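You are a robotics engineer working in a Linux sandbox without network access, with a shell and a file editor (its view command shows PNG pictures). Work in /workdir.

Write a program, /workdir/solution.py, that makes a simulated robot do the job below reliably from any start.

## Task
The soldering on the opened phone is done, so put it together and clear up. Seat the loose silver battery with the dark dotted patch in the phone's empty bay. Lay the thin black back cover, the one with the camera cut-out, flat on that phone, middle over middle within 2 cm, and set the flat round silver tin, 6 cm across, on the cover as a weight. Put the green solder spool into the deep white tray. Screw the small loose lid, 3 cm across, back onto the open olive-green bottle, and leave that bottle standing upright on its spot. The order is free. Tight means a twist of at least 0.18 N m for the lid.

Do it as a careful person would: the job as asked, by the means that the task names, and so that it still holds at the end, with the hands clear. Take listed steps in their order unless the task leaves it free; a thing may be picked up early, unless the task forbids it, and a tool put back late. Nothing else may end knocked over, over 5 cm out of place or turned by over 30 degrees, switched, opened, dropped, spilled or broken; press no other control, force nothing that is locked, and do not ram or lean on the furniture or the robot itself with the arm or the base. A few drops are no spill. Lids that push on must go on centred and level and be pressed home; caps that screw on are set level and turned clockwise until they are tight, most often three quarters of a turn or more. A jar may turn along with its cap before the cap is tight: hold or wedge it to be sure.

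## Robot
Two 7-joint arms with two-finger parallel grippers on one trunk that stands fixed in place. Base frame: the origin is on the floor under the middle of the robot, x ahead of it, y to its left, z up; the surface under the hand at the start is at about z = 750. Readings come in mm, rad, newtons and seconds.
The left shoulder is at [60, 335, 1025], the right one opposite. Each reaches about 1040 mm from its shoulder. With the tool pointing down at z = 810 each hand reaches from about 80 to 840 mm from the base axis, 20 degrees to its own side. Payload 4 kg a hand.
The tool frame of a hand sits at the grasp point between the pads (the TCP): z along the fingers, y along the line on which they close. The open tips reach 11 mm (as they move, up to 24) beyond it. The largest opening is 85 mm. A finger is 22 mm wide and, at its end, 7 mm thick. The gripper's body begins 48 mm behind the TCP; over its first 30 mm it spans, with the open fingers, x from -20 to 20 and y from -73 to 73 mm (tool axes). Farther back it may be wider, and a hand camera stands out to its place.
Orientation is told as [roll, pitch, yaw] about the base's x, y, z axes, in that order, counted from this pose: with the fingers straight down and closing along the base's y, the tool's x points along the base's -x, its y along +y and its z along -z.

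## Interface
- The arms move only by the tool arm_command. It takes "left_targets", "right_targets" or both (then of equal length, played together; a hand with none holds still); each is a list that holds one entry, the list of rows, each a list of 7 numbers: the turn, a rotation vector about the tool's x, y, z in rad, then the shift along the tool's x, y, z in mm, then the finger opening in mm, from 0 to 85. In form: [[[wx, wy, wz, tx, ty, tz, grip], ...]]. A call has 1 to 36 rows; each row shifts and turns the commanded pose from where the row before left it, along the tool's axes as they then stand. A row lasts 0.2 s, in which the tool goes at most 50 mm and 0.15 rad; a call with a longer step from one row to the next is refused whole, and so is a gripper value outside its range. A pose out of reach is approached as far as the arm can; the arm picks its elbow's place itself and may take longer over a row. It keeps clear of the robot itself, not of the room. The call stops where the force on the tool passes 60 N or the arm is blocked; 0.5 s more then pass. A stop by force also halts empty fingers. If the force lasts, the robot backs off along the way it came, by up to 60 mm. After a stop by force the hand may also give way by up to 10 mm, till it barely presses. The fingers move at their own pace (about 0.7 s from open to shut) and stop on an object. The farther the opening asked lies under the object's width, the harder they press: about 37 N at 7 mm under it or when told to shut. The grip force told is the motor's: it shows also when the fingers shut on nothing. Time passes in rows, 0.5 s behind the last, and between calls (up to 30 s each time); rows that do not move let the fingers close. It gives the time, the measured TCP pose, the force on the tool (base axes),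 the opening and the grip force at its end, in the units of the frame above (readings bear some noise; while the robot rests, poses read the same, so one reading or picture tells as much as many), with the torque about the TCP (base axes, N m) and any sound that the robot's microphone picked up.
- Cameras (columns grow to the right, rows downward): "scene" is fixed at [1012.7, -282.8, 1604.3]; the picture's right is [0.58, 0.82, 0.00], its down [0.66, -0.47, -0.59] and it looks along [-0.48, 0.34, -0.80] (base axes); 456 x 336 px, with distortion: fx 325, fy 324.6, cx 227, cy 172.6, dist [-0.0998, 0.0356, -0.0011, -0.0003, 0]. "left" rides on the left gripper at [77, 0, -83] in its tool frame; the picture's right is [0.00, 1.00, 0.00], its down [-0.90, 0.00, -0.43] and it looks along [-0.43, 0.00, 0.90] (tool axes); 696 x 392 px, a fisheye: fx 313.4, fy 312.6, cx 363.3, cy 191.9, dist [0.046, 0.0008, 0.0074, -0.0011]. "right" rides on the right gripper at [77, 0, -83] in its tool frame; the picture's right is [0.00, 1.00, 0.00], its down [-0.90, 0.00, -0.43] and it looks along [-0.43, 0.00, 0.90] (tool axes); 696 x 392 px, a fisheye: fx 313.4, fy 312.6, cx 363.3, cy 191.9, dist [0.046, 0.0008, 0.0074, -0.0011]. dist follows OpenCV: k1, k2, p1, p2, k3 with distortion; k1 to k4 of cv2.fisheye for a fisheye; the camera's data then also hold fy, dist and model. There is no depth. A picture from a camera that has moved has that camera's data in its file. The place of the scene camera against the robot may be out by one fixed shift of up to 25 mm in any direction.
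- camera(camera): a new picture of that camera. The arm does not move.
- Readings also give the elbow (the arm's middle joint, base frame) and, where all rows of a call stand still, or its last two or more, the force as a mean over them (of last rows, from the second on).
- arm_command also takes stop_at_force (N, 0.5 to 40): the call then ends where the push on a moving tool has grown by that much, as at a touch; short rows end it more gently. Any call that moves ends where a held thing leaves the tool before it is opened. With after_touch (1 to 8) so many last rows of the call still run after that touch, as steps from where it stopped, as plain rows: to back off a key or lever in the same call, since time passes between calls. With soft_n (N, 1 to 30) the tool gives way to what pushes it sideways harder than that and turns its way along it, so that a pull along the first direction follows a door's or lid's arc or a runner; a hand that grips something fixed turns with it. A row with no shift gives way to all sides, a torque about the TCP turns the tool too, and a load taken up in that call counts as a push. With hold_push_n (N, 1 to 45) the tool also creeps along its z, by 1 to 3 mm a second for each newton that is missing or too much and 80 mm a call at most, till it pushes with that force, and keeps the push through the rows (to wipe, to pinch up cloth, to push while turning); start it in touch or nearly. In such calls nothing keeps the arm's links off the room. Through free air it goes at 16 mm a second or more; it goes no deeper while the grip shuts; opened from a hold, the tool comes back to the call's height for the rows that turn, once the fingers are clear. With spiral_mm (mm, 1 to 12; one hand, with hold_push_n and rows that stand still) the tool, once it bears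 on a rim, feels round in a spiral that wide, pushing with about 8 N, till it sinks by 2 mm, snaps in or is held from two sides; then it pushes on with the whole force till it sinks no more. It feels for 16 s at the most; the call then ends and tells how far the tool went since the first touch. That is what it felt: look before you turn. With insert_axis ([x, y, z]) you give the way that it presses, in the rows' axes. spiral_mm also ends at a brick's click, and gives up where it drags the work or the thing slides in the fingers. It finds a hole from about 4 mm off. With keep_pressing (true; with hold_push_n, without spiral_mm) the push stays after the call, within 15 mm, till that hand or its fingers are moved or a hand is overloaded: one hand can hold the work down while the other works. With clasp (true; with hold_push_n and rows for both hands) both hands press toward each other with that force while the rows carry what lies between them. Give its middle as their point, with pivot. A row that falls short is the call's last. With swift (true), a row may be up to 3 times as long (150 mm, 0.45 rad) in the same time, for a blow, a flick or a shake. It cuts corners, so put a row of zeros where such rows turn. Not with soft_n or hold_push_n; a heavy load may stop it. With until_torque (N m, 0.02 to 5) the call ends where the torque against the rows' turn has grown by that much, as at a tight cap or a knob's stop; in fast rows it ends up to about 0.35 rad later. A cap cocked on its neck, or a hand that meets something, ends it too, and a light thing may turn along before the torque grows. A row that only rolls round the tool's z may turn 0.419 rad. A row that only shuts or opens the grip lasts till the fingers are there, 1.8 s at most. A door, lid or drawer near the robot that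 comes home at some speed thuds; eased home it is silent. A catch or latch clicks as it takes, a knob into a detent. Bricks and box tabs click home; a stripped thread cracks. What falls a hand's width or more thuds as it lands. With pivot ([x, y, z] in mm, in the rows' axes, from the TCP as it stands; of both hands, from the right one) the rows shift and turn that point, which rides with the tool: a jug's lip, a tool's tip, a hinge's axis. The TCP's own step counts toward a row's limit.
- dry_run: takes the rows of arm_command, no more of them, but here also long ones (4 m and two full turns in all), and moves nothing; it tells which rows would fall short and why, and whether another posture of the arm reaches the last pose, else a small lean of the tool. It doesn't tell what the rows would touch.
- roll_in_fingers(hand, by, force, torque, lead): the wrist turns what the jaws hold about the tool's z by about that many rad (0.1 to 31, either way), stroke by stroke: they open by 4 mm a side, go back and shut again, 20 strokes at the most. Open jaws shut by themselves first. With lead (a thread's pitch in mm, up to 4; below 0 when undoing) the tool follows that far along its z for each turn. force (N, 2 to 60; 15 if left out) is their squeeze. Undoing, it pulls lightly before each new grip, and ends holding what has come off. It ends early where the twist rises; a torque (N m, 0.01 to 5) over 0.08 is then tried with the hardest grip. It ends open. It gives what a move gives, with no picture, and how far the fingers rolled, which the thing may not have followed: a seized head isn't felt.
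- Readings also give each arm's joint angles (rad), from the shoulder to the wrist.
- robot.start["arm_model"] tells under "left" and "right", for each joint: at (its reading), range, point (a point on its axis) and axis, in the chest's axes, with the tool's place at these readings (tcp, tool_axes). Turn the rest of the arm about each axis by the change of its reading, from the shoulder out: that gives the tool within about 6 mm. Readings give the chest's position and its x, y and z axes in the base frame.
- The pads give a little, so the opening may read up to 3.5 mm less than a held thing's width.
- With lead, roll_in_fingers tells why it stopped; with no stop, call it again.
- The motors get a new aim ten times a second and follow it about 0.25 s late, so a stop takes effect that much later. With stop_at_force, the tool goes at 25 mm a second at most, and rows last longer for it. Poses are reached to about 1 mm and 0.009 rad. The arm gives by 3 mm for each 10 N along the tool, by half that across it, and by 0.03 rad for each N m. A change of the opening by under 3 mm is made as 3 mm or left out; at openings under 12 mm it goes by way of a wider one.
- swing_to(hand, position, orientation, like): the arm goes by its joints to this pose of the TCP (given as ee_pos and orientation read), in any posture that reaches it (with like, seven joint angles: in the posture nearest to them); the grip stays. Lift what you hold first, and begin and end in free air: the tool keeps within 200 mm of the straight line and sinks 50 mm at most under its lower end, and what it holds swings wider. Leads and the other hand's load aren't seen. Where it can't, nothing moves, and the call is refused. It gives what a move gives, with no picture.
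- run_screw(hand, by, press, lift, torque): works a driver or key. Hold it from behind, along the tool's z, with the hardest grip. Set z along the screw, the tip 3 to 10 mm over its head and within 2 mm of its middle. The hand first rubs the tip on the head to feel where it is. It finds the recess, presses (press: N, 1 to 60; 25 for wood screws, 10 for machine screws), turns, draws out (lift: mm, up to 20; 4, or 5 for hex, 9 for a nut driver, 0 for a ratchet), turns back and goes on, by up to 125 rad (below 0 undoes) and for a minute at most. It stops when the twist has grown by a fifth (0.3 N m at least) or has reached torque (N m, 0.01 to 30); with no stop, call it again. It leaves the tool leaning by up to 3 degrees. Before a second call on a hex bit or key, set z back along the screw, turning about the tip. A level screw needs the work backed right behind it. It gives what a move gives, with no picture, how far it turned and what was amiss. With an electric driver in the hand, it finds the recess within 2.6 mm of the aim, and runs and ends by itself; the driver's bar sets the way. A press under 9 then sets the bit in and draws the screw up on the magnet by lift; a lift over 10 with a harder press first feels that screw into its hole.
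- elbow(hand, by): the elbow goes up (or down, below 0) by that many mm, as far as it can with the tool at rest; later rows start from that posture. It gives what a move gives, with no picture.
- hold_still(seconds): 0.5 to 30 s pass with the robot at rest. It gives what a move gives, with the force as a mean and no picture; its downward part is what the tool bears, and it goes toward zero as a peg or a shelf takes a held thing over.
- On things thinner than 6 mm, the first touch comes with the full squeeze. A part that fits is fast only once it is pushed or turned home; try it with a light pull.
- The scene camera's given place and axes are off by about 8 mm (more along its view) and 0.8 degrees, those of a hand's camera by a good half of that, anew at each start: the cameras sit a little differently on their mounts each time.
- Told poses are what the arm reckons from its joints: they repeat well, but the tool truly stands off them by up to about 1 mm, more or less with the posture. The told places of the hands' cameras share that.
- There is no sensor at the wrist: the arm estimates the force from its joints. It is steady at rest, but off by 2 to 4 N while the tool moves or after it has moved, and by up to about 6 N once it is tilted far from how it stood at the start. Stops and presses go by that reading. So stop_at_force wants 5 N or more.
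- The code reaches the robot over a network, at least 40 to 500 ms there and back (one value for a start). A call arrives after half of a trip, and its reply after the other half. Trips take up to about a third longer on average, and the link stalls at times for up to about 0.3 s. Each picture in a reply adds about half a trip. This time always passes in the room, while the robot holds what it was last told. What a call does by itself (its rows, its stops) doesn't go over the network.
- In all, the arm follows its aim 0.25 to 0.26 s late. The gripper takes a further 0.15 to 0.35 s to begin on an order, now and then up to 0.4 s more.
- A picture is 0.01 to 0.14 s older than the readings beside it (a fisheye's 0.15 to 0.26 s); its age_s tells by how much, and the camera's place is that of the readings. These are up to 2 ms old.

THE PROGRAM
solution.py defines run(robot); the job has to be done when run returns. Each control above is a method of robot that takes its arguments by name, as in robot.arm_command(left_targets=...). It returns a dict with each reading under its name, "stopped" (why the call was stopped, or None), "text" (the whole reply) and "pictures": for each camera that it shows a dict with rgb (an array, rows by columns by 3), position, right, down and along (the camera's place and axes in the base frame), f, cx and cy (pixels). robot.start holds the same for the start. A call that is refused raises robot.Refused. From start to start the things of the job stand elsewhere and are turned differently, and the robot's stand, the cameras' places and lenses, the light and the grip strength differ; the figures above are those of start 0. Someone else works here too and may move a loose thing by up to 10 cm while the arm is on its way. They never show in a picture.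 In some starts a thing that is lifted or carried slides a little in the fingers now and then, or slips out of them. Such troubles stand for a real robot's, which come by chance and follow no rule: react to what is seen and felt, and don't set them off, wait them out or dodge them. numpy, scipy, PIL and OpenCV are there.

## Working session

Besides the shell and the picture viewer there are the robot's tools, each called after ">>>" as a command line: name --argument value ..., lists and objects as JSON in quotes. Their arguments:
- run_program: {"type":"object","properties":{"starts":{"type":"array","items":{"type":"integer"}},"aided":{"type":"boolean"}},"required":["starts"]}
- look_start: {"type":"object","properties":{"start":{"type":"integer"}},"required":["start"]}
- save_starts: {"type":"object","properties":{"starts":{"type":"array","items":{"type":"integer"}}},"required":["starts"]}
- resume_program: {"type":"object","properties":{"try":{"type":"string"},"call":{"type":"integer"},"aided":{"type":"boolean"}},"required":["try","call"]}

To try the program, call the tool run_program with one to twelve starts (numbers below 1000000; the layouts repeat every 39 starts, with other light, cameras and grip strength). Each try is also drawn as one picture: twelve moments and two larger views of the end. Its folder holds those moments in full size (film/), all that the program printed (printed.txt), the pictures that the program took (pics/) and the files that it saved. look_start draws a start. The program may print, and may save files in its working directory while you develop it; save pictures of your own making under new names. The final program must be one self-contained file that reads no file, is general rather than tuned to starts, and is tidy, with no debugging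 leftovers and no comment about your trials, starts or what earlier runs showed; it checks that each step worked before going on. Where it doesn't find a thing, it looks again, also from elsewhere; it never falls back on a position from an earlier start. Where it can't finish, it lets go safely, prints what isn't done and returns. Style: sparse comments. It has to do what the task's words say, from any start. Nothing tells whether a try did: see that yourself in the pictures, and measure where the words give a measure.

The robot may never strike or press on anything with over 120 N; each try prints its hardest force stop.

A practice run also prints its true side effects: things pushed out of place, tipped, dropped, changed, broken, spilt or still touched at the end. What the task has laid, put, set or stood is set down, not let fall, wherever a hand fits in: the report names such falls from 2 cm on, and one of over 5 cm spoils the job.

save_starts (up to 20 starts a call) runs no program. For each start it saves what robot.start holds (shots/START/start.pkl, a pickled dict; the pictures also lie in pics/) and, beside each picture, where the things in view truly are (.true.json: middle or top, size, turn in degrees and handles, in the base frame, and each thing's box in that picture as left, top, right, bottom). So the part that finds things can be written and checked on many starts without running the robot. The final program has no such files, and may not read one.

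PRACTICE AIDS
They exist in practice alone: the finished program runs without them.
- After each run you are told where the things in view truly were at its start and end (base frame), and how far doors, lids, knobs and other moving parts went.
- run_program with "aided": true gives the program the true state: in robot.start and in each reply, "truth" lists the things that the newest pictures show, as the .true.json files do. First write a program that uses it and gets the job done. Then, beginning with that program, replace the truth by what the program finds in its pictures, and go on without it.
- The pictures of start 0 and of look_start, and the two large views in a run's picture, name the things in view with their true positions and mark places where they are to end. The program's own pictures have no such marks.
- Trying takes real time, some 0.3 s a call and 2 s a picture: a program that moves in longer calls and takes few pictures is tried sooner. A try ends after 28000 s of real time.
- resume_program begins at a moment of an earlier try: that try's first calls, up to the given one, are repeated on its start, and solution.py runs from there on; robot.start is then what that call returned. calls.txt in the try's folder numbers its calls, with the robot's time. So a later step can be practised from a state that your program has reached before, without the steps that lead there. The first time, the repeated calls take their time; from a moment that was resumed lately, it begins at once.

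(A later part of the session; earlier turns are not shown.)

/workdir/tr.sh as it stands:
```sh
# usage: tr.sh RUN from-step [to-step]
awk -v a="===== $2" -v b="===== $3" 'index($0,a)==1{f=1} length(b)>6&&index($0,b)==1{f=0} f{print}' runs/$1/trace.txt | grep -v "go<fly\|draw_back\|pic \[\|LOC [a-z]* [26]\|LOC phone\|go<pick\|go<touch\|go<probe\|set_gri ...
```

```bash
cd /workdir && sh tr.sh 061_start171 weigh_cover | head -70; ls runs/061_start171
```

```text
===== weigh_cover
     LOC tin 1 0.98 [717. 256.] 0.0 z764.0   
97 t212 l touch<pick<weigh_cover [718.2, 256.1, 766.5] F [-0.6, -0.4, 1.1] g 78.4 T
99 t214 l set_grip<grip<pick [716.6, 256.6, 774.1] F [1.7, 0.8, 1.8] g 45.6
102 t219 l set_grip<grip<pick [716.4, 255.3, 774.1] F [-0.1, -0.2, 2.8] g 45.6
     SET tin 2 0.98 [720.8 352.1] 0.0 z762.0   
!!!!! let_go the fingers did not get round the tin
     LOC tin 1 0.98 [720.9 352. ] 0.0 z762.0   
118 t245 l touch<pick<weigh_cover [721.0, 351.6, 766.6] F [-0.6, -0.2, 0.7] g 78.4 T
120 t247 l set_grip<grip<pick [720.7, 352.2, 773.2] F [0.0, 0.4, -1.4] g 59.6
121 t249 l go<carry<weigh_cover [721.0, 352.9, 827.0] F [0.8, -0.4, -2.3] g 59.6
122 t254 l go<carry<weigh_cover [390.4, -4.1, 829.2] F [0.5, 0.8, -1.9] g 59.6
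     LOC cover 1 0.96 [420.8 -36.2] -89.3 z763.3   
124 t255 l go<carry<weigh_cover [390.9, -4.6, 829.0] F [-0.3, 1.5, -1.8] g 59.6
125 t257 l go<carry<weigh_cover [421.9, -36.3, 828.8] F [-0.1, 0.4, -1.7] g 59.6
126 t258 l go<set_down<weigh_cover [421.7, -36.8, 819.8] F [0.0, 0.3, -1.7] g 59.6
127 t262 l touch<set_down<weigh_cover [422.4, -37.5, 785.2] F [-0.6, -0.2, 1.6] g 59.6 T
128 t263 l set_grip<set_down<weigh_cover [422.4, -37.5, 785.2] F [-0.3, -0.1, 1.0] g 68.8
     LOC tin 1 0.99 [422.5 -37.7] 0.0 z774.0   
===== close_bottle
     LOC bottle 1 0.98 [710.4 151.5] 0.0 z833.0   
     LOC lid 1 0.98 [408.8 100.3] 0.0 z762.5   
162 t319 l touch<pick<start_lid [407.6, 101.7, 775.6] F [0.1, -1.1, 2.0] g 48.4 T
164 t322 l set_grip<grip<pick [408.9, 100.1, 780.2] F [0.0, -0.2, -1.8] g 31.6
165 t324 l go<carry<carry_round [408.6, 100.2, 826.1] F [0.7, -1.1, -1.8] g 31.6
166 t326 l go<carry<carry_round [408.6, 184.9, 826.4] F [0.7, -2.2, -0.5] g 31.6
167 t326 l go<carry<carry_round [408.6, 184.7, 826.4] F [0.6, -2.0, -0.6] g 31.6
168 t330 l go<carry<carry_round [646.9, 235.3, 826.2] F [-0.9, -0.2, -0.7] g 31.6
169 t334 r swing<steady_bottle<start_lid [626.9, 89.5, 965.1] F [0.9, -1.6, 0.2] g 30.0 q [0.6, 0.7, -0.0, 2.0, 0.0, -0.8, 0.0]   
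170 t336 r go<steady_bottle<start_lid [651.1, 106.1, 827.0] F [1.4, -0.3, -0.5] g 85.2
171 t338 l go<steady_bottle<start_lid [677.2, 194.6, 894.8] F [-0.8, 1.5, 0.1] g 31.6
     LOC bottle 1 0.97 [710.1 151.5] 0.0 z833.0   
173 t340 r go<close_in<steady_bottle [669.0, 120.3, 818.9] F [0.7, -1.0, 0.1] g 85.2
     LOC bottle 1 0.98 [710.2 151.6] 0.0 z833.0   
175 t342 r go<close_in<steady_bottle [687.0, 133.3, 812.6] F [0.2, 0.7, -1.2] g 85.2
     LOC bottle 1 0.98 [710.3 151.6] 0.0 z833.0   
177 t345 r go<close_in<steady_bottle [704.6, 146.6, 805.1] F [-0.3, -0.9, -1.6] g 85.2
178 t346 r set_grip<steady_bottle<start_lid [704.7, 146.4, 805.5] F [-0.1, -0.7, -1.7] g 51.6
     LOC bottle 1 0.98 [709.9 152.6] 0.0 z833.0   
180 t351 l go<steady_bottle<start_lid [709.3, 152.1, 894.6] F [0.6, 1.0, -1.6] g 31.6
181 t352 l go<start_lid<close_bottle [709.2, 151.9, 873.2] F [1.0, -0.1, 0.0] g 31.6
182 t355 l touch<start_lid<close_bottle [709.5, 151.9, 859.9] F [-0.3, 0.0, 1.7] g 31.6 T
183 t357 l start_lid<close_bottle [709.9, 151.8, 859.7] F [-2.6, 0.6, 9.7] g 31.6
184 t374 l start_lid<close_bottle [710.6, 156.0, 855.8] F [-3.2, -7.9, 9.8] g 31.6
185 t381 l close_bottle [711.2, 162.0, 846.2] F [-0.4, -2.9, -1.0] g 47.6 q [0.3, 1.1, 0.2, 0.7, -0.2, 1.4, -0.0]  1.606 2
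186 t385 l go<close_bottle [710.2, 152.8, 851.9] F [0.1, 0.6, -1.0] g 47.6
187 t393 l close_bottle [712.5, 151.6, 852.0] F [0.9, 0.6, -0.8] g 47.6 q [0.3, 1.1, 0.1, 0.7, -0.1, 1.4, -0.1]  1.606 2
188 t396 l go<close_bottle [709.8, 152.5, 851.5] F [-0.1, 0.4, -0.7] g 47.6
189 t404 l close_bottle [711.1, 151.6, 851.4] F [0.5, 0.3, -0.7] g 47.2 q [0.3, 1.1, 0.0, 0.7, -0.0, 1.3, -0.1]  1.606 2
190 t408 l go<close_bottle [710.2, 152.8, 850.9] F [-0.4, -0.8, -0.1] g 47.2
191 t421 l close_bottle [711.8, 152.1, 852.3] F [-0.4, -0.8, -0.7] g 47.2 q [0.3, 1.1, 0.3, 0.7, -0.2, 1.4, -1.2] the twist at the
192 t422 l set_grip<release_bottle<close_bottle [711.8, 152.1, 852.3] F [-0.5, -0.7, -0.7] g 51.1
193 t424 l go<release_bottle<close_bottle [711.7, 152.5, 904.8] F [0.5, -1.8, -0.8] g 51.1
194 t426 l go<release_bottle<close_bottle [646.9, 235.4, 905.3] F [-0.3, 0.0, -1.6] g 51.1
195 t428 r set_grip<release_bottle<close_bottle [704.4, 146.3, 805.6] F [1.9, -1.0, -0.6] g 84.8
196 t431 r go<release_bottle<close_bottle [647.2, 102.6, 958.8] F [0.6, -1.1, -1.6] g 84.8
197 t435 r swing<park_right<release_bottle [730.1, -190.1, 1240.1] F [0.2, -0.6, -2.4] g 84.8 q [0.2, 0.2, -0.0, 1.5, 0.0, 0.3, -0
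===== return_bottle
198 t436 l go [646.9, 234.2, 924.6] F [0.7, -0.7, -0.3] g 51.1
cal.pkl
calls.txt
film
film.png
log.pkl
pics
printed.txt
solution.py
trace.txt
```

```bash
cd /workdir && grep -n "def " solution.py | sed -n 1,200p
```

```text
30:def wrap(angle):
34:def unit(angle):
38:def at(xy, z):
42:def apart(a, b):
46:def bearing(point, hand="left"):
50:def tipped(lean):
55:def frame(heading, tilt, roll=0.0):
62:def tip_depth(gap, tilt=0.0):
71:    def __init__(self, picture, gap, mount=(0.0,) * 6, white=(1.0, 1.0, 1.0)):
83:    def bend(self, angle):
87:    def lens(self, local):
92:    def pixels(self, points):
95:    def rays(self, pixels):
103:    def free_pixels(self, turn, shift):
118:    def levelled(self, thing):
124:    def hide(self, points):
128:    def sample(self, points, blur=False):
134:    def shows(self, centre, radius):
139:def grid(centre, half, step, z, yaw=0.0):
146:def calibrate(views):
167:    def misses(mount):
180:def line(start, end):
187:def box(back, front, right, left, corner=2.0):
192:def ring(radius, u=0.0, v=0.0, count=40):
197:def patch(back, front, right, left):
201:def band(inner, outer):
205:def light(colours):
209:def tint(colours):
213:def mottle(colours):
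217:def ramp(value, bad, good):
221:def like_battery(look):
226:def like_phone(look):
233:def like_cover(look):
239:def like_lid(look):
246:def like_lid_on_edge(look):
251:def like_tin(look):
256:def like_spool(look):
262:def olive(colours):
267:def like_bottle(look):
271:def like_capped(look):
276:def like_fallen(look):
280:def like_tray(look):
308:def spread(local, xy, yaw):
312:def raised(xy, z):
316:def merit(view, points):
322:def edge_field(views, points, step):
336:def untidiness(views, radius):
346:def changed_places(before, after):
359:def candidates(shape, views, centre, half, z, count):
377:def fit(shape, views, xy, yaw, z, window=4.0):
402:def rating(shape, views, xy, yaw, z):
415:        def look(local, drop=0.0):
425:def best_views(views, point, radius):
429:def locate(shape, views, centre=(690, 60), half=(420, 400), z=None):
439:def settle(shape, views, find):
444:    def moved(step):
447:    def dullness(step, widths):
470:    def __init__(self, robot, hand, readings):
475:    def read(self, name):
478:    def measured(self):
482:    def pos(self):
486:    def gap(self):
490:    def tilt(self):
494:    def heading(self):
501:    def twisted(self):
506:    def spans(self, width):
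510:    def call(self, control, **arguments):
518:    def send(self, rows, **options):
529:    def poses(self, points, step, heading=None, tilt=None, roll=0.0):
542:    def rows(self, points, step, *goal):
550:    def go(self, *points, angles=(), grip=None, step=45.0, pause=False, **options):
557:    def swing(self, point, heading, tilt, roll=0.0, like=None):
568:    def set_grip(self, grip):
572:    def touch(self, xy, level, angles=()):
604:def viewpoint(xy, heading, tilt, distance):
609:def overreach(point, heading, tilt):
616:def hand_balls(point, heading, tilt, gap):
625:def workable(xy):
631:def blank(views, shape, find):
636:def aligned(thing, xy, yaw, shift, turn):
641:    def __init__(self, robot):
653:    def snap(self, keep=False):
659:    def recalibrate(self):
663:    def survey(self, offset=0.0):
671:    def prepare(self):
684:    def note(self, shape, find, strictness=1.0):
691:    def confirm(self, shape, view, expected, half=14):
696:    def look_round(self, xy):
706:    def where(self, shape):
710:    def lookalike(self, lid):
718:    def best_find(self, shape, views, area):
729:    def search(self, shape, near=None):
752:    def visit(self, shape, pose_for, gap, keep=False):
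770:    def posts(self, but):
780:    def strain(self, shape, point, heading, tilt, bottom=np.inf):
790:    def clutter(self, shape, xy, headings):
803:    def misses_at(self, shape, xy):
807:    def free_heading(self, shape, point, tilt, picking=False):
817:    def grasp_pose(self, shape, thing, goal):
834:    def heading_for(self, goal):
840:    def route(self, goal, heading, bottom):
851:        def cost(points):
861:    def park_right(self):
864:    def fly(self, point, heading, tilt, gap):
880:    def holding(self):
883:    def check_hold(self):
887:    def close_in(self, arm, point, angles):
896:    def grip(self, shape, thing, tilt, top, ahead=0.0):
905:    def feel_over(self, shape, thing, heading):
911:    def pick(self, shape, goal):
948:    def carry(self, xy, heading):
957:    def carry_round(self, xy, heading):
965:    def look_past(self):
978:    def set_down(self, goal):
992:    def draw_back(self, gap):
997:    def check_place(self, shape, half=14):
1002:    def probe(self, xy, z, heading):
1009:    def make_room(self, shape, thing, heading):
1018:    def hook(self, shape, thing, side):
1037:    def nudge(self, thing, goal, rub=0):
1053:    def let_go(self):
1076:    def in_tray(self, spool):
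1080:    def stow_spool(self):
1103:    def inspect_phone(self):
1104:        def pose_for(phone):
1112:    def lay(self, shape, goal):
1119:    def seat_battery(self):
1139:    def lay_cover(self):
1153:    def weigh_cover(self):
1169:    def work_spot(self):
1176:    def move_bottle(self, xy):
1184:    def stand_bottle_up(self):
1207:    def beside_bottle(self, distance=105):
1213:    def over_bottle(self):
1215:        def pose_for(top):
1221:    def fetch_bottle(self):
1225:    def steady_bottle(self):
1242:    def release_bottle(self):
1257:    def trace_lid(self):
1269:    def lay_lid_flat(self, lid, xy):
1289:    def turn_lid_over(self):
1321:    def start_lid(self):
1350:    def close_bottle(self):
1378:    def return_bottle(self):
1384:    def attempt(self, step):
1397:    def chain(self, *steps):
1405:def run(robot):
```

View /workdir/runs/061_start171/film.png

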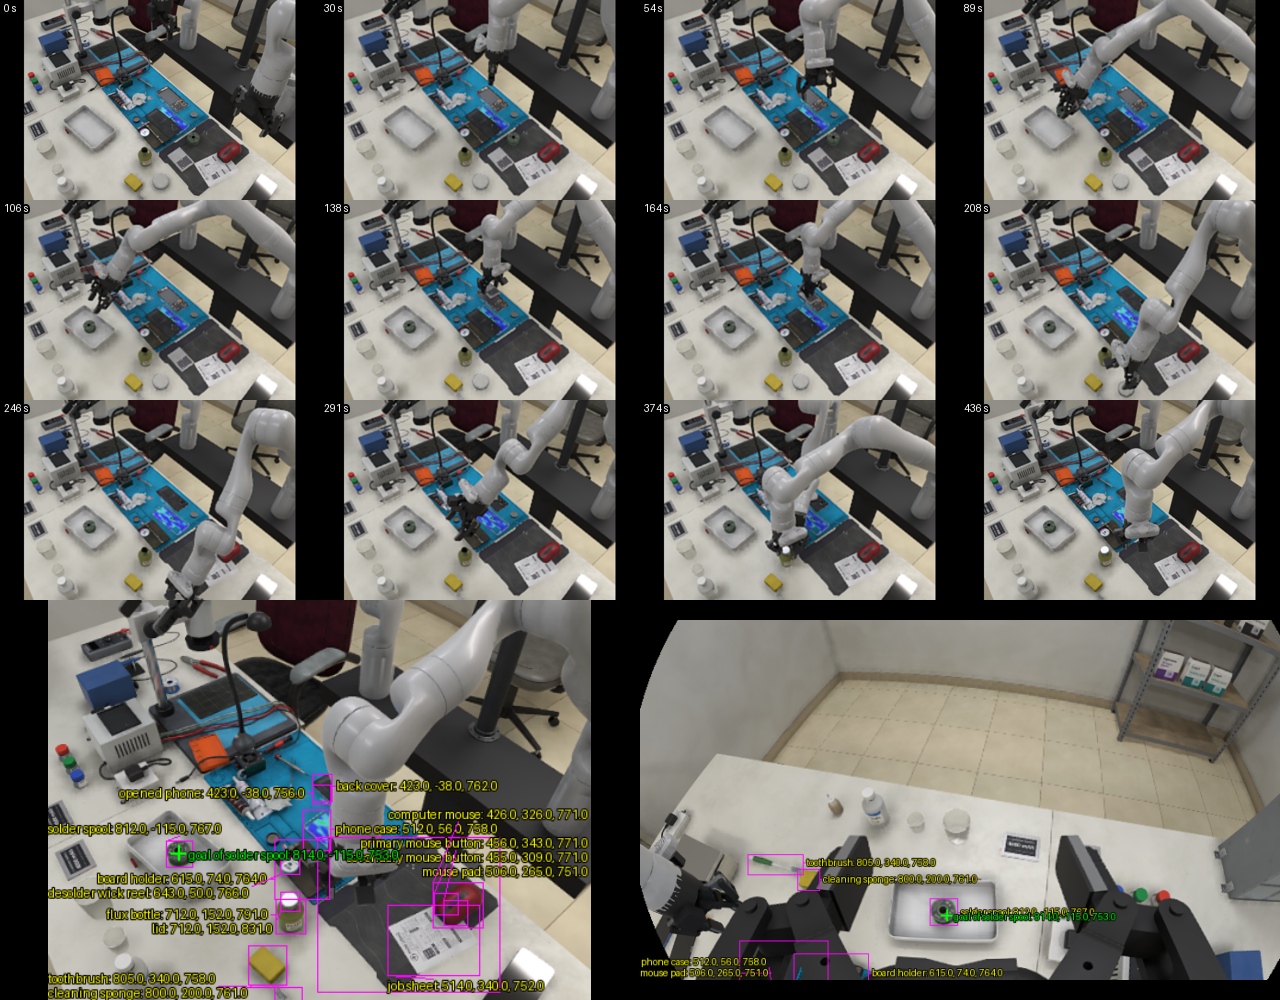

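```bash
cd /workdir && sh tr.sh 061_start172 close_bottle | head -80; sed -n 1321,1417p solution.py
```

```text
===== close_bottle
     LOC bottle 1 0.99 [924.1 -52.5] 0.0 z833.0   
     LOC bottle 1 0.99 [924.1 -52.5] 0.0 z833.0   
122 t249 l go<close_in<pick [889.4, -36.0, 826.2] F [-0.7, 0.0, 1.0] g 84.7
     LOC bottle 1 0.98 [924.1 -52.3] 0.0 z833.0   
124 t251 l go<close_in<pick [906.2, -43.3, 812.3] F [-1.5, -0.7, 2.0] g 84.7
     LOC bottle 1 0.98 [924.1 -52.5] 0.0 z833.0   
126 t254 l go<close_in<pick [923.3, -50.7, 798.4] F [-1.7, 0.1, 0.8] g 84.7
127 t256 l set_grip<grip<pick [923.5, -51.1, 798.9] F [-0.2, 0.0, 0.7] g 50.7
128 t257 l go<carry<move_bottle [922.7, -49.8, 837.8] F [-1.1, 1.2, -1.0] g 50.7
129 t264 l go<carry<move_bottle [702.8, 227.3, 836.7] F [0.0, -0.1, 0.1] g 50.7
130 t265 l go<set_down<move_bottle [703.0, 227.0, 828.9] F [-0.7, 0.8, -0.2] g 50.7
131 t269 l touch<set_down<move_bottle [703.4, 227.1, 799.4] F [-0.9, 0.1, 0.9] g 50.7 T
132 t271 l set_grip<set_down<move_bottle [703.4, 227.0, 799.3] F [-1.0, 0.0, 0.7] g 60.5
     LOC bottle 1 0.84 [704.3 226.2] 0.0 z833.5   
     LOC lid 1 0.99 [410.7  99. ] 0.0 z762.5   
162 t325 l touch<pick<start_lid [409.4, 98.2, 775.1] F [0.4, 0.9, 2.2] g 48.3 T
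164 t328 l set_grip<grip<pick [411.6, 99.2, 780.0] F [-0.3, -0.6, 0.5] g 31.3
165 t330 l go<carry<carry_round [412.7, 99.3, 826.3] F [0.6, -0.9, -0.1] g 31.3
166 t332 l go<carry<carry_round [412.9, 181.7, 824.9] F [-0.1, -0.2, 2.5] g 31.3
167 t333 l go<carry<carry_round [414.0, 181.7, 825.6] F [-0.1, 0.7, 1.6] g 31.3
168 t336 l go<carry<carry_round [637.4, 305.5, 824.7] F [-1.1, -2.2, 1.1] g 31.3
169 t340 r swing<steady_bottle<start_lid [625.9, 158.1, 965.5] F [2.6, 0.8, 3.1] g 30.3 q [0.7, 0.8, -0.0, 1.8, 0.0, -0.7, 0.0]   
170 t342 r go<steady_bottle<start_lid [648.3, 177.3, 826.5] F [2.3, 0.2, 2.5] g 84.7
171 t344 l go<steady_bottle<start_lid [669.6, 267.6, 894.2] F [0.2, 0.0, 0.4] g 31.3
     LOC bottle 1 0.95 [703.1 226.4] 0.0 z833.5   
173 t347 r go<close_in<steady_bottle [665.7, 192.5, 819.1] F [1.2, -0.1, 1.8] g 84.7
     LOC bottle 1 0.95 [703.1 226.5] 0.0 z833.5   
175 t350 r go<close_in<steady_bottle [681.4, 206.7, 812.0] F [1.8, 0.6, 3.3] g 84.7
     LOC bottle 1 0.95 [703.1 226.5] 0.0 z833.5   
177 t352 r go<close_in<steady_bottle [698.2, 221.6, 805.7] F [0.8, -0.1, 2.1] g 84.7
178 t354 r set_grip<steady_bottle<start_lid [698.2, 221.4, 805.7] F [1.2, -0.3, 2.4] g 50.0
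     LOC bottle 1 0.98 [704.2 225.4] 0.0 z833.5   
180 t359 l go<steady_bottle<start_lid [705.8, 224.6, 893.2] F [0.1, -0.3, 0.3] g 31.3
181 t361 l go<start_lid<close_bottle [705.9, 225.1, 871.6] F [-0.2, -0.7, 2.1] g 31.3
182 t364 l touch<start_lid<close_bottle [706.2, 225.0, 856.9] F [-1.1, 0.9, 2.1] g 31.3 T
183 t366 l start_lid<close_bottle [706.6, 225.0, 856.9] F [-3.4, 1.3, 10.0] g 31.3
184 t373 l close_bottle [702.2, 223.5, 849.7] F [-1.4, -0.8, 1.7] g 47.3 q [0.1, 1.0, -0.1, 0.9, 0.1, 1.3, -0.1]  1.606 2
185 t377 l go<close_bottle [705.4, 225.3, 853.1] F [1.8, 0.6, 3.7] g 47.3
186 t385 l close_bottle [702.0, 228.4, 853.1] F [1.3, -1.3, -0.4] g 48.3 q [0.1, 1.0, -0.1, 0.9, 0.1, 1.3, -0.1]  1.606 2
187 t388 l go<close_bottle [703.6, 224.8, 851.7] F [-0.1, 0.7, 0.7] g 45.2
188 t407 l close_bottle [700.7, 228.0, 853.4] F [-0.4, 0.5, 1.8] g 47.9 q [0.1, 1.0, -0.1, 0.9, 0.1, 1.3, -0.1]  1.606 3
189 t411 l go<close_bottle [704.5, 224.5, 851.9] F [-0.7, -0.9, 2.4] g 45.2
190 t418 l close_bottle [704.8, 224.7, 852.2] F [1.5, -0.4, 2.4] g 48.3 q [0.1, 1.0, -0.0, 0.9, 0.0, 1.3, -0.1]  1.606 2
191 t422 l go<close_bottle [704.1, 225.6, 850.9] F [-0.6, 0.7, 0.4] g 45.2
192 t430 l close_bottle [703.6, 225.1, 851.8] F [0.7, 0.7, 2.1] g 47.6 q [0.1, 1.0, -0.1, 0.9, 0.0, 1.3, -0.1]  1.606 2
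193 t434 l go<close_bottle [704.1, 225.6, 850.9] F [0.5, -0.4, 0.9] g 47.6
194 t442 l close_bottle [703.8, 225.8, 850.9] F [-0.6, 0.9, 0.0] g 47.3 q [0.1, 1.0, -0.0, 0.9, 0.0, 1.3, -0.1]  1.606 2
195 t446 l go<close_bottle [703.1, 225.7, 852.2] F [-1.3, -2.2, 1.0] g 47.3
196 t454 l close_bottle [703.2, 225.6, 851.3] F [-0.3, 0.3, 2.3] g 47.6 q [0.1, 1.0, -0.0, 0.9, 0.0, 1.3, -0.1]  1.606 2
197 t457 l go<close_bottle [704.7, 225.5, 852.5] F [0.3, -0.5, 0.3] g 47.6
198 t473 l close_bottle [704.7, 225.6, 851.7] F [0.8, 0.2, 1.1] g 47.3 q [0.2, 1.0, -0.0, 0.9, 0.0, 1.3, -0.2] the twist at the wr
199 t476 l go<close_bottle [704.8, 226.0, 851.7] F [-1.0, -0.1, 2.6] g 47.3
200 t489 l close_bottle [704.3, 225.6, 851.9] F [0.2, 0.4, 1.3] g 47.3 q [0.3, 1.0, 0.3, 0.9, -0.3, 1.3, -1.5] the twist at the wr
201 t490 l set_grip<release_bottle<close_bottle [704.3, 225.6, 852.0] F [0.1, 0.5, 1.3] g 51.3
202 t492 l go<release_bottle<close_bottle [704.6, 226.1, 905.4] F [1.8, -0.4, 1.3] g 51.3
203 t494 l go<release_bottle<close_bottle [635.1, 304.5, 905.0] F [-1.4, -1.4, 1.9] g 51.3
204 t496 r set_grip<release_bottle<close_bottle [698.2, 221.3, 805.6] F [2.6, 2.5, 1.5] g 85.3
205 t498 r go<release_bottle<close_bottle [644.5, 173.7, 958.4] F [1.8, 2.6, 2.2] g 85.3
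206 t502 r swing<park_right<release_bottle [730.0, -190.3, 1240.3] F [2.8, 1.1, 2.3] g 85.3 q [0.2, 0.2, -0.1, 1.5, 0.0, 0.3, 0.0]
===== return_bottle
     LOC bottle 1 0.98 [704.4 225. ] 0.0 z837.0   
     LOC bottle 1 0.98 [704.4 225. ] 0.0 z837.0   
211 t511 l go<close_in<pick [667.9, 231.3, 825.7] F [0.7, -0.7, 1.8] g 85.3
     LOC bottle 1 0.97 [704.6 224.8] 0.0 z837.0   
213 t514 l go<close_in<pick [686.4, 227.6, 811.9] F [0.3, -1.3, 2.5] g 85.3
     LOC bottle 1 0.92 [704.4 224.9] 0.0 z837.0   
215 t517 l go<close_in<pick [704.4, 225.1, 798.4] F [-1.1, -0.8, 0.3] g 85.3
216 t518 l set_grip<grip<pick [704.1, 224.6, 798.8] F [-0.5, -0.6, 1.2] g 51.3
217 t520 l go<carry<move_bottle [703.4, 224.7, 836.3] F [-1.3, -1.5, -2.1] g 51.3
218 t527 l go<carry<move_bottle [923.2, -52.8, 837.1] F [-1.2, 0.3, 0.7] g 50.7
219 t528 l go<set_down<move_bottle [923.0, -53.2, 828.7] F [-1.2, -0.3, 0.9] g 50.7
220 t532 l touch<set_down<move_bottle [923.6, -53.5, 799.1] F [-0.9, -2.0, 2.4] g 50.7 T
221 t534 l set_grip<set_down<move_bottle [923.4, -53.5, 798.9] F [-0.7, -2.3, 1.6] g 59.8
     LOC bottle 1 0.94 [922.5 -53.7] 0.0 z837.3   
225 t540 l go [871.3, -29.9, 924.6] F [-0.6, 1.0, 1.2] g 85.3
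    def start_lid(self):
        """With the right hand on the bottle, set the lid down onto the start of the thread."""
        arm, bottle, home = self.left, self.known["bottle"], self.homes.get("lid")
        self.before_lid = self.before_lid or self.survey()
        # A lid that has slipped may lie aslant: lay it on level ground first.
        if home and apart(self.where(LID).xy, home.xy) > 12:
            self.lay(LID, home)
            self.check_place(LID)
        self.pick(LID, bottle)
        self.carry_round(*self.beside_bottle())
        mouth = self.steady_bottle()
        rim = mouth.z + LID.height + self.hold.depth
        for shift in ((0, 0), (3, 0), (-3, 0), (0, 3), (0, -3)):
            arm.go(at(mouth.xy + shift, rim + 12), step=20)
            self.check_hold()
            sunk = max(arm.touch(mouth.xy + shift, rim - 3) - 2.5, rim - 3.3)
            for feel in ({}, {"spiral_mm": 5}):
                if not feel or arm.pos[2] > sunk:
                    arm.send([STILL] * 5, hold_push_n=10, **feel)
            self.check_hold()
            if arm.pos[2] < rim - 12:
                raise Trouble("the lid has slid in the fingers")
            if arm.pos[2] < sunk or arm.send(arm.rows([arm.pos + 14 * UP], 2.0), stop_at_force=10) and self.holding():
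                self.hold, self.bottle, self.turned = None, CAPPED, 0.0
                self.known["bottle"] = mouth._replace(z=mouth.z + 3.5)
                return
        self.lid_misfits = True
        raise Trouble("the lid does not find the thread")

    def close_bottle(self):
        arm = self.left
        self.stand_bottle_up()
        if "lid" in self.homes and "lid" not in self.known:
            self.trace_lid()
        if self.lid_misfits:
            self.turn_lid_over()
        self.fetch_bottle()
        if self.bottle is BOTTLE:
            self.start_lid()
        else:
            xy, heading = self.beside_bottle()
            self.fly(at(xy, HIGH), heading, 0.0, 46)
            self.steady_bottle()
        top = self.known["bottle"]
        for _ in range(9):
            if arm.gap > 40:
                arm.go(at(top.xy, top.z + 15), angles=(bearing(top.xy, "right") + SWEEP, 0.0), grip=46, step=10)
            stopped = arm.call("roll_in_fingers", hand="left", by=2 * SWEEP, force=20, torque=0.3, lead=3) or ""
            self.turned += arm.readings["fingers rolled"]
            stuck = "torque asked for" in stopped and arm.readings["fingers rolled"] < 0.2
            if arm.gap < 25 or (stuck and self.turned < 2.5):
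                break
            if stuck:
                self.release_bottle()
                return
        raise Trouble("the lid does not come tight")

    def return_bottle(self):
        self.stand_bottle_up()
        home = self.homes.get("bottle")
        if home and apart(self.where(self.bottle).xy, home.xy) > 12:
            self.move_bottle(home.xy)

    def attempt(self, step):
        patience = 12
        while patience > 0:
            try:
                step()
                return True
            except (Trouble, self.robot.Refused) as trouble:
                print(f"{step.__name__}: {trouble}")
                patience -= 5 if isinstance(trouble, Missing) else 1
                with contextlib.suppress(Trouble, self.robot.Refused):
                    self.let_go()
        return False

    def chain(self, *steps):
        """Do steps that build on each other; gives what is left undone."""
        for index, (step, _) in enumerate(steps):
            if not self.attempt(step):
                return [aim for _, aim in steps[index:]]
        return []


def run(robot):
    job = Job(robot)
    if not job.attempt(job.prepare):
        print("Nothing is done: the table could not be surveyed.")
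        return
    undone = job.chain((job.stow_spool, "spool into the tray"))
    undone += job.chain((job.seat_battery, "battery into its bay"), (job.lay_cover, "cover onto the phone"),
                        (job.weigh_cover, "tin onto the cover"))
    undone += job.chain((job.close_bottle, "lid tight on the bottle"))
    undone += job.chain((job.return_bottle, "bottle back on its spot"))
    with contextlib.suppress(Trouble, robot.Refused):
        job.left.go(at(job.left.pos, HIGH + 30))
    print("Not done: " + "; ".join(undone) if undone else "All done.")
```

```bash
cd /workdir && grep -n "close_bottle \[" runs/061_start172/trace.txt | cut -c1-420; cat src/dev.py | head -80
```

```text
224:181 t361 l go<start_lid<close_bottle [705.9, 225.1, 871.6] F [-0.2, -0.7, 2.1] g 31.3 q    
225:182 t364 l touch<start_lid<close_bottle [706.2, 225.0, 856.9] F [-1.1, 0.9, 2.1] g 31.3 q  stopped in row 11 (left hand): the force on the tool changed by as muc  
226:183 t366 l start_lid<close_bottle [706.6, 225.0, 856.9] F [-3.4, 1.3, 10.0] g 31.3 q    
227:184 t373 l close_bottle [702.2, 223.5, 849.7] F [-1.4, -0.8, 1.7] g 47.3 q [0.1, 1.0, -0.1, 0.9, 0.1, 1.3, -0.1]  1.606 2
228:185 t377 l go<close_bottle [705.4, 225.3, 853.1] F [1.8, 0.6, 3.7] g 47.3 q    
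229:186 t385 l close_bottle [702.0, 228.4, 853.1] F [1.3, -1.3, -0.4] g 48.3 q [0.1, 1.0, -0.1, 0.9, 0.1, 1.3, -0.1]  1.606 2
230:187 t388 l go<close_bottle [703.6, 224.8, 851.7] F [-0.1, 0.7, 0.7] g 45.2 q    
231:188 t407 l close_bottle [700.7, 228.0, 853.4] F [-0.4, 0.5, 1.8] g 47.9 q [0.1, 1.0, -0.1, 0.9, 0.1, 1.3, -0.1]  1.606 3
232:189 t411 l go<close_bottle [704.5, 224.5, 851.9] F [-0.7, -0.9, 2.4] g 45.2 q    
233:190 t418 l close_bottle [704.8, 224.7, 852.2] F [1.5, -0.4, 2.4] g 48.3 q [0.1, 1.0, -0.0, 0.9, 0.0, 1.3, -0.1]  1.606 2
234:191 t422 l go<close_bottle [704.1, 225.6, 850.9] F [-0.6, 0.7, 0.4] g 45.2 q    
235:192 t430 l close_bottle [703.6, 225.1, 851.8] F [0.7, 0.7, 2.1] g 47.6 q [0.1, 1.0, -0.1, 0.9, 0.0, 1.3, -0.1]  1.606 2
236:193 t434 l go<close_bottle [704.1, 225.6, 850.9] F [0.5, -0.4, 0.9] g 47.6 q    
237:194 t442 l close_bottle [703.8, 225.8, 850.9] F [-0.6, 0.9, 0.0] g 47.3 q [0.1, 1.0, -0.0, 0.9, 0.0, 1.3, -0.1]  1.606 2
238:195 t446 l go<close_bottle [703.1, 225.7, 852.2] F [-1.3, -2.2, 1.0] g 47.3 q    
239:196 t454 l close_bottle [703.2, 225.6, 851.3] F [-0.3, 0.3, 2.3] g 47.6 q [0.1, 1.0, -0.0, 0.9, 0.0, 1.3, -0.1]  1.606 2
240:197 t457 l go<close_bottle [704.7, 225.5, 852.5] F [0.3, -0.5, 0.3] g 47.6 q    
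241:198 t473 l close_bottle [704.7, 225.6, 851.7] F [0.8, 0.2, 1.1] g 47.3 q [0.2, 1.0, -0.0, 0.9, 0.0, 1.3, -0.2] the twist at the wrist rose to the torque asked for 1.117 3
242:199 t476 l go<close_bottle [704.8, 226.0, 851.7] F [-1.0, -0.1, 2.6] g 47.3 q    
243:200 t489 l close_bottle [704.3, 225.6, 851.9] F [0.2, 0.4, 1.3] g 47.3 q [0.3, 1.0, 0.3, 0.9, -0.3, 1.3, -1.5] the twist at the wrist rose to the torque asked for 0.017 2
244:201 t490 l set_grip<release_bottle<close_bottle [704.3, 225.6, 852.0] F [0.1, 0.5, 1.3] g 51.3 q    
245:202 t492 l go<release_bottle<close_bottle [704.6, 226.1, 905.4] F [1.8, -0.4, 1.3] g 51.3 q    
246:203 t494 l go<release_bottle<close_bottle [635.1, 304.5, 905.0] F [-1.4, -1.4, 1.9] g 51.3 q    
247:204 t496 r set_grip<release_bottle<close_bottle [698.2, 221.3, 805.6] F [2.6, 2.5, 1.5] g 85.3 q    
248:205 t498 r go<release_bottle<close_bottle [644.5, 173.7, 958.4] F [1.8, 2.6, 2.2] g 85.3 q    


import pickle as _pk, traceback as _tb, sys as _sys
_real_run = run
_NAMES={'lid on edge':'lid','fallen bottle':'flux bottle','battery':'phone battery','phone':'opened phone','cover':'back cover','lid':'lid','tin':'alcohol pad tin','spool':'solder spool','bottle':'flux bottle','tray':'white tray'}
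_TRACE=[]
def _note(*a): _TRACE.append(' '.join(str(x) for x in a))
class Spy:
    def __init__(s,rb): s.rb=rb; s.start=rb.start; s.Refused=rb.Refused; s.log=[('start',{},rb.start)]; s.truth={}; s.t=0; s.upd(rb.start)
    def upd(s,r):
        s.t=r.get('t',s.t)
        for t in r.get('truth',[]):
            if not (t['name']=='lid' and t['centre'][0]>900): s.truth[t['name']]=t
    def __getattr__(s,n):
        f=getattr(s.rb,n)
        def g(**k):
            r=f(**k); s.log.append((n,k,r)); s.upd(r)
            fr=_sys._getframe(1); names=[]
            while fr:
                if fr.f_code.co_name not in('call','send','g','attempt','chain','run','<module>','_run_code','_run_module_as_main'): names.append(fr.f_code.co_name)
                fr=fr.f_back
                if len(names)>3: break
            if n=='camera': _note(len(s.log)-1,'  pic',names[1:3])
            else:
                h=k.get('hand') or ('left' if 'left_targets' in k else 'right')
                _note(len(s.log)-1,'t%.0f'%s.t,h[0],'<'.join(names[:3]),r[h+'_ee_pos'],'F',r[h+'_wrist_force'],'g',r[h+'_finger_gap'],'q',np.round(r[h+'_joint angles'],1).tolist() if n!='arm_command' else '',(r['stopped'] or '')[:70],r.get('fingers rolled',''),r.get('strokes',''),*['SOUND '+str(b) for a,b in r.items() if 'sound' in a or 'heard' in a or 'micro' in a])
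            return r
        return g
_SPY=[None]
_locate=locate
_settle=settle
def settle(shape,views,f): return _rep(shape,views,_settle(shape,views,f),'SET')
def locate(shape,views,*a,**k): return _rep(shape,views,_locate(shape,views,*a,**k),'LOC')
def _rep(shape,views,f,tag):
    t=_SPY[0].truth.get(_NAMES[shape.name]); e=''
    if t: c=t.get('top',t.get('centre')); e='err %s %.1f ztrue %s tilt %s'%(np.round(f.xy-c[:2],1),np.degrees(wrap(f.yaw-rad(t.get('yaw',0)))) if shape.period else 0,t.get('foot_top_z'),t.get('tilt'))
    _note('     '+tag,shape.name,len(views),'%.2f'%f.score,np.round(f.xy,1),'%.1f z%.1f'%(np.degrees(f.yaw),f.z),np.round(np.degrees(f.lean)) if f.lean.any() else '',e,'LOW' if f.score<shape.enough+.05 else '')
    return f
_Job=Job
class Job(_Job):
    def __init__(s,rb): super().__init__(rb); _SPY.append(s)
    def attempt(s,step): _note('=====',step.__name__); return super().attempt(step)
    def let_go(s): _note('!!!!! let_go',_sys.exc_info()[1]); return super().let_go()
def run(robot):
    rb=_SPY[0]=Spy(robot)
    try: _real_run(rb)
    except Exception: _tb.print_exc()
    print('t',rb.t)
    _pk.dump(rb.log,open('log.pkl','wb')); open('trace.txt','w').write('\n'.join(_TRACE))
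    j=_SPY[-1]; _pk.dump((j.mount,j.white),open('cal.pkl','wb'))
```

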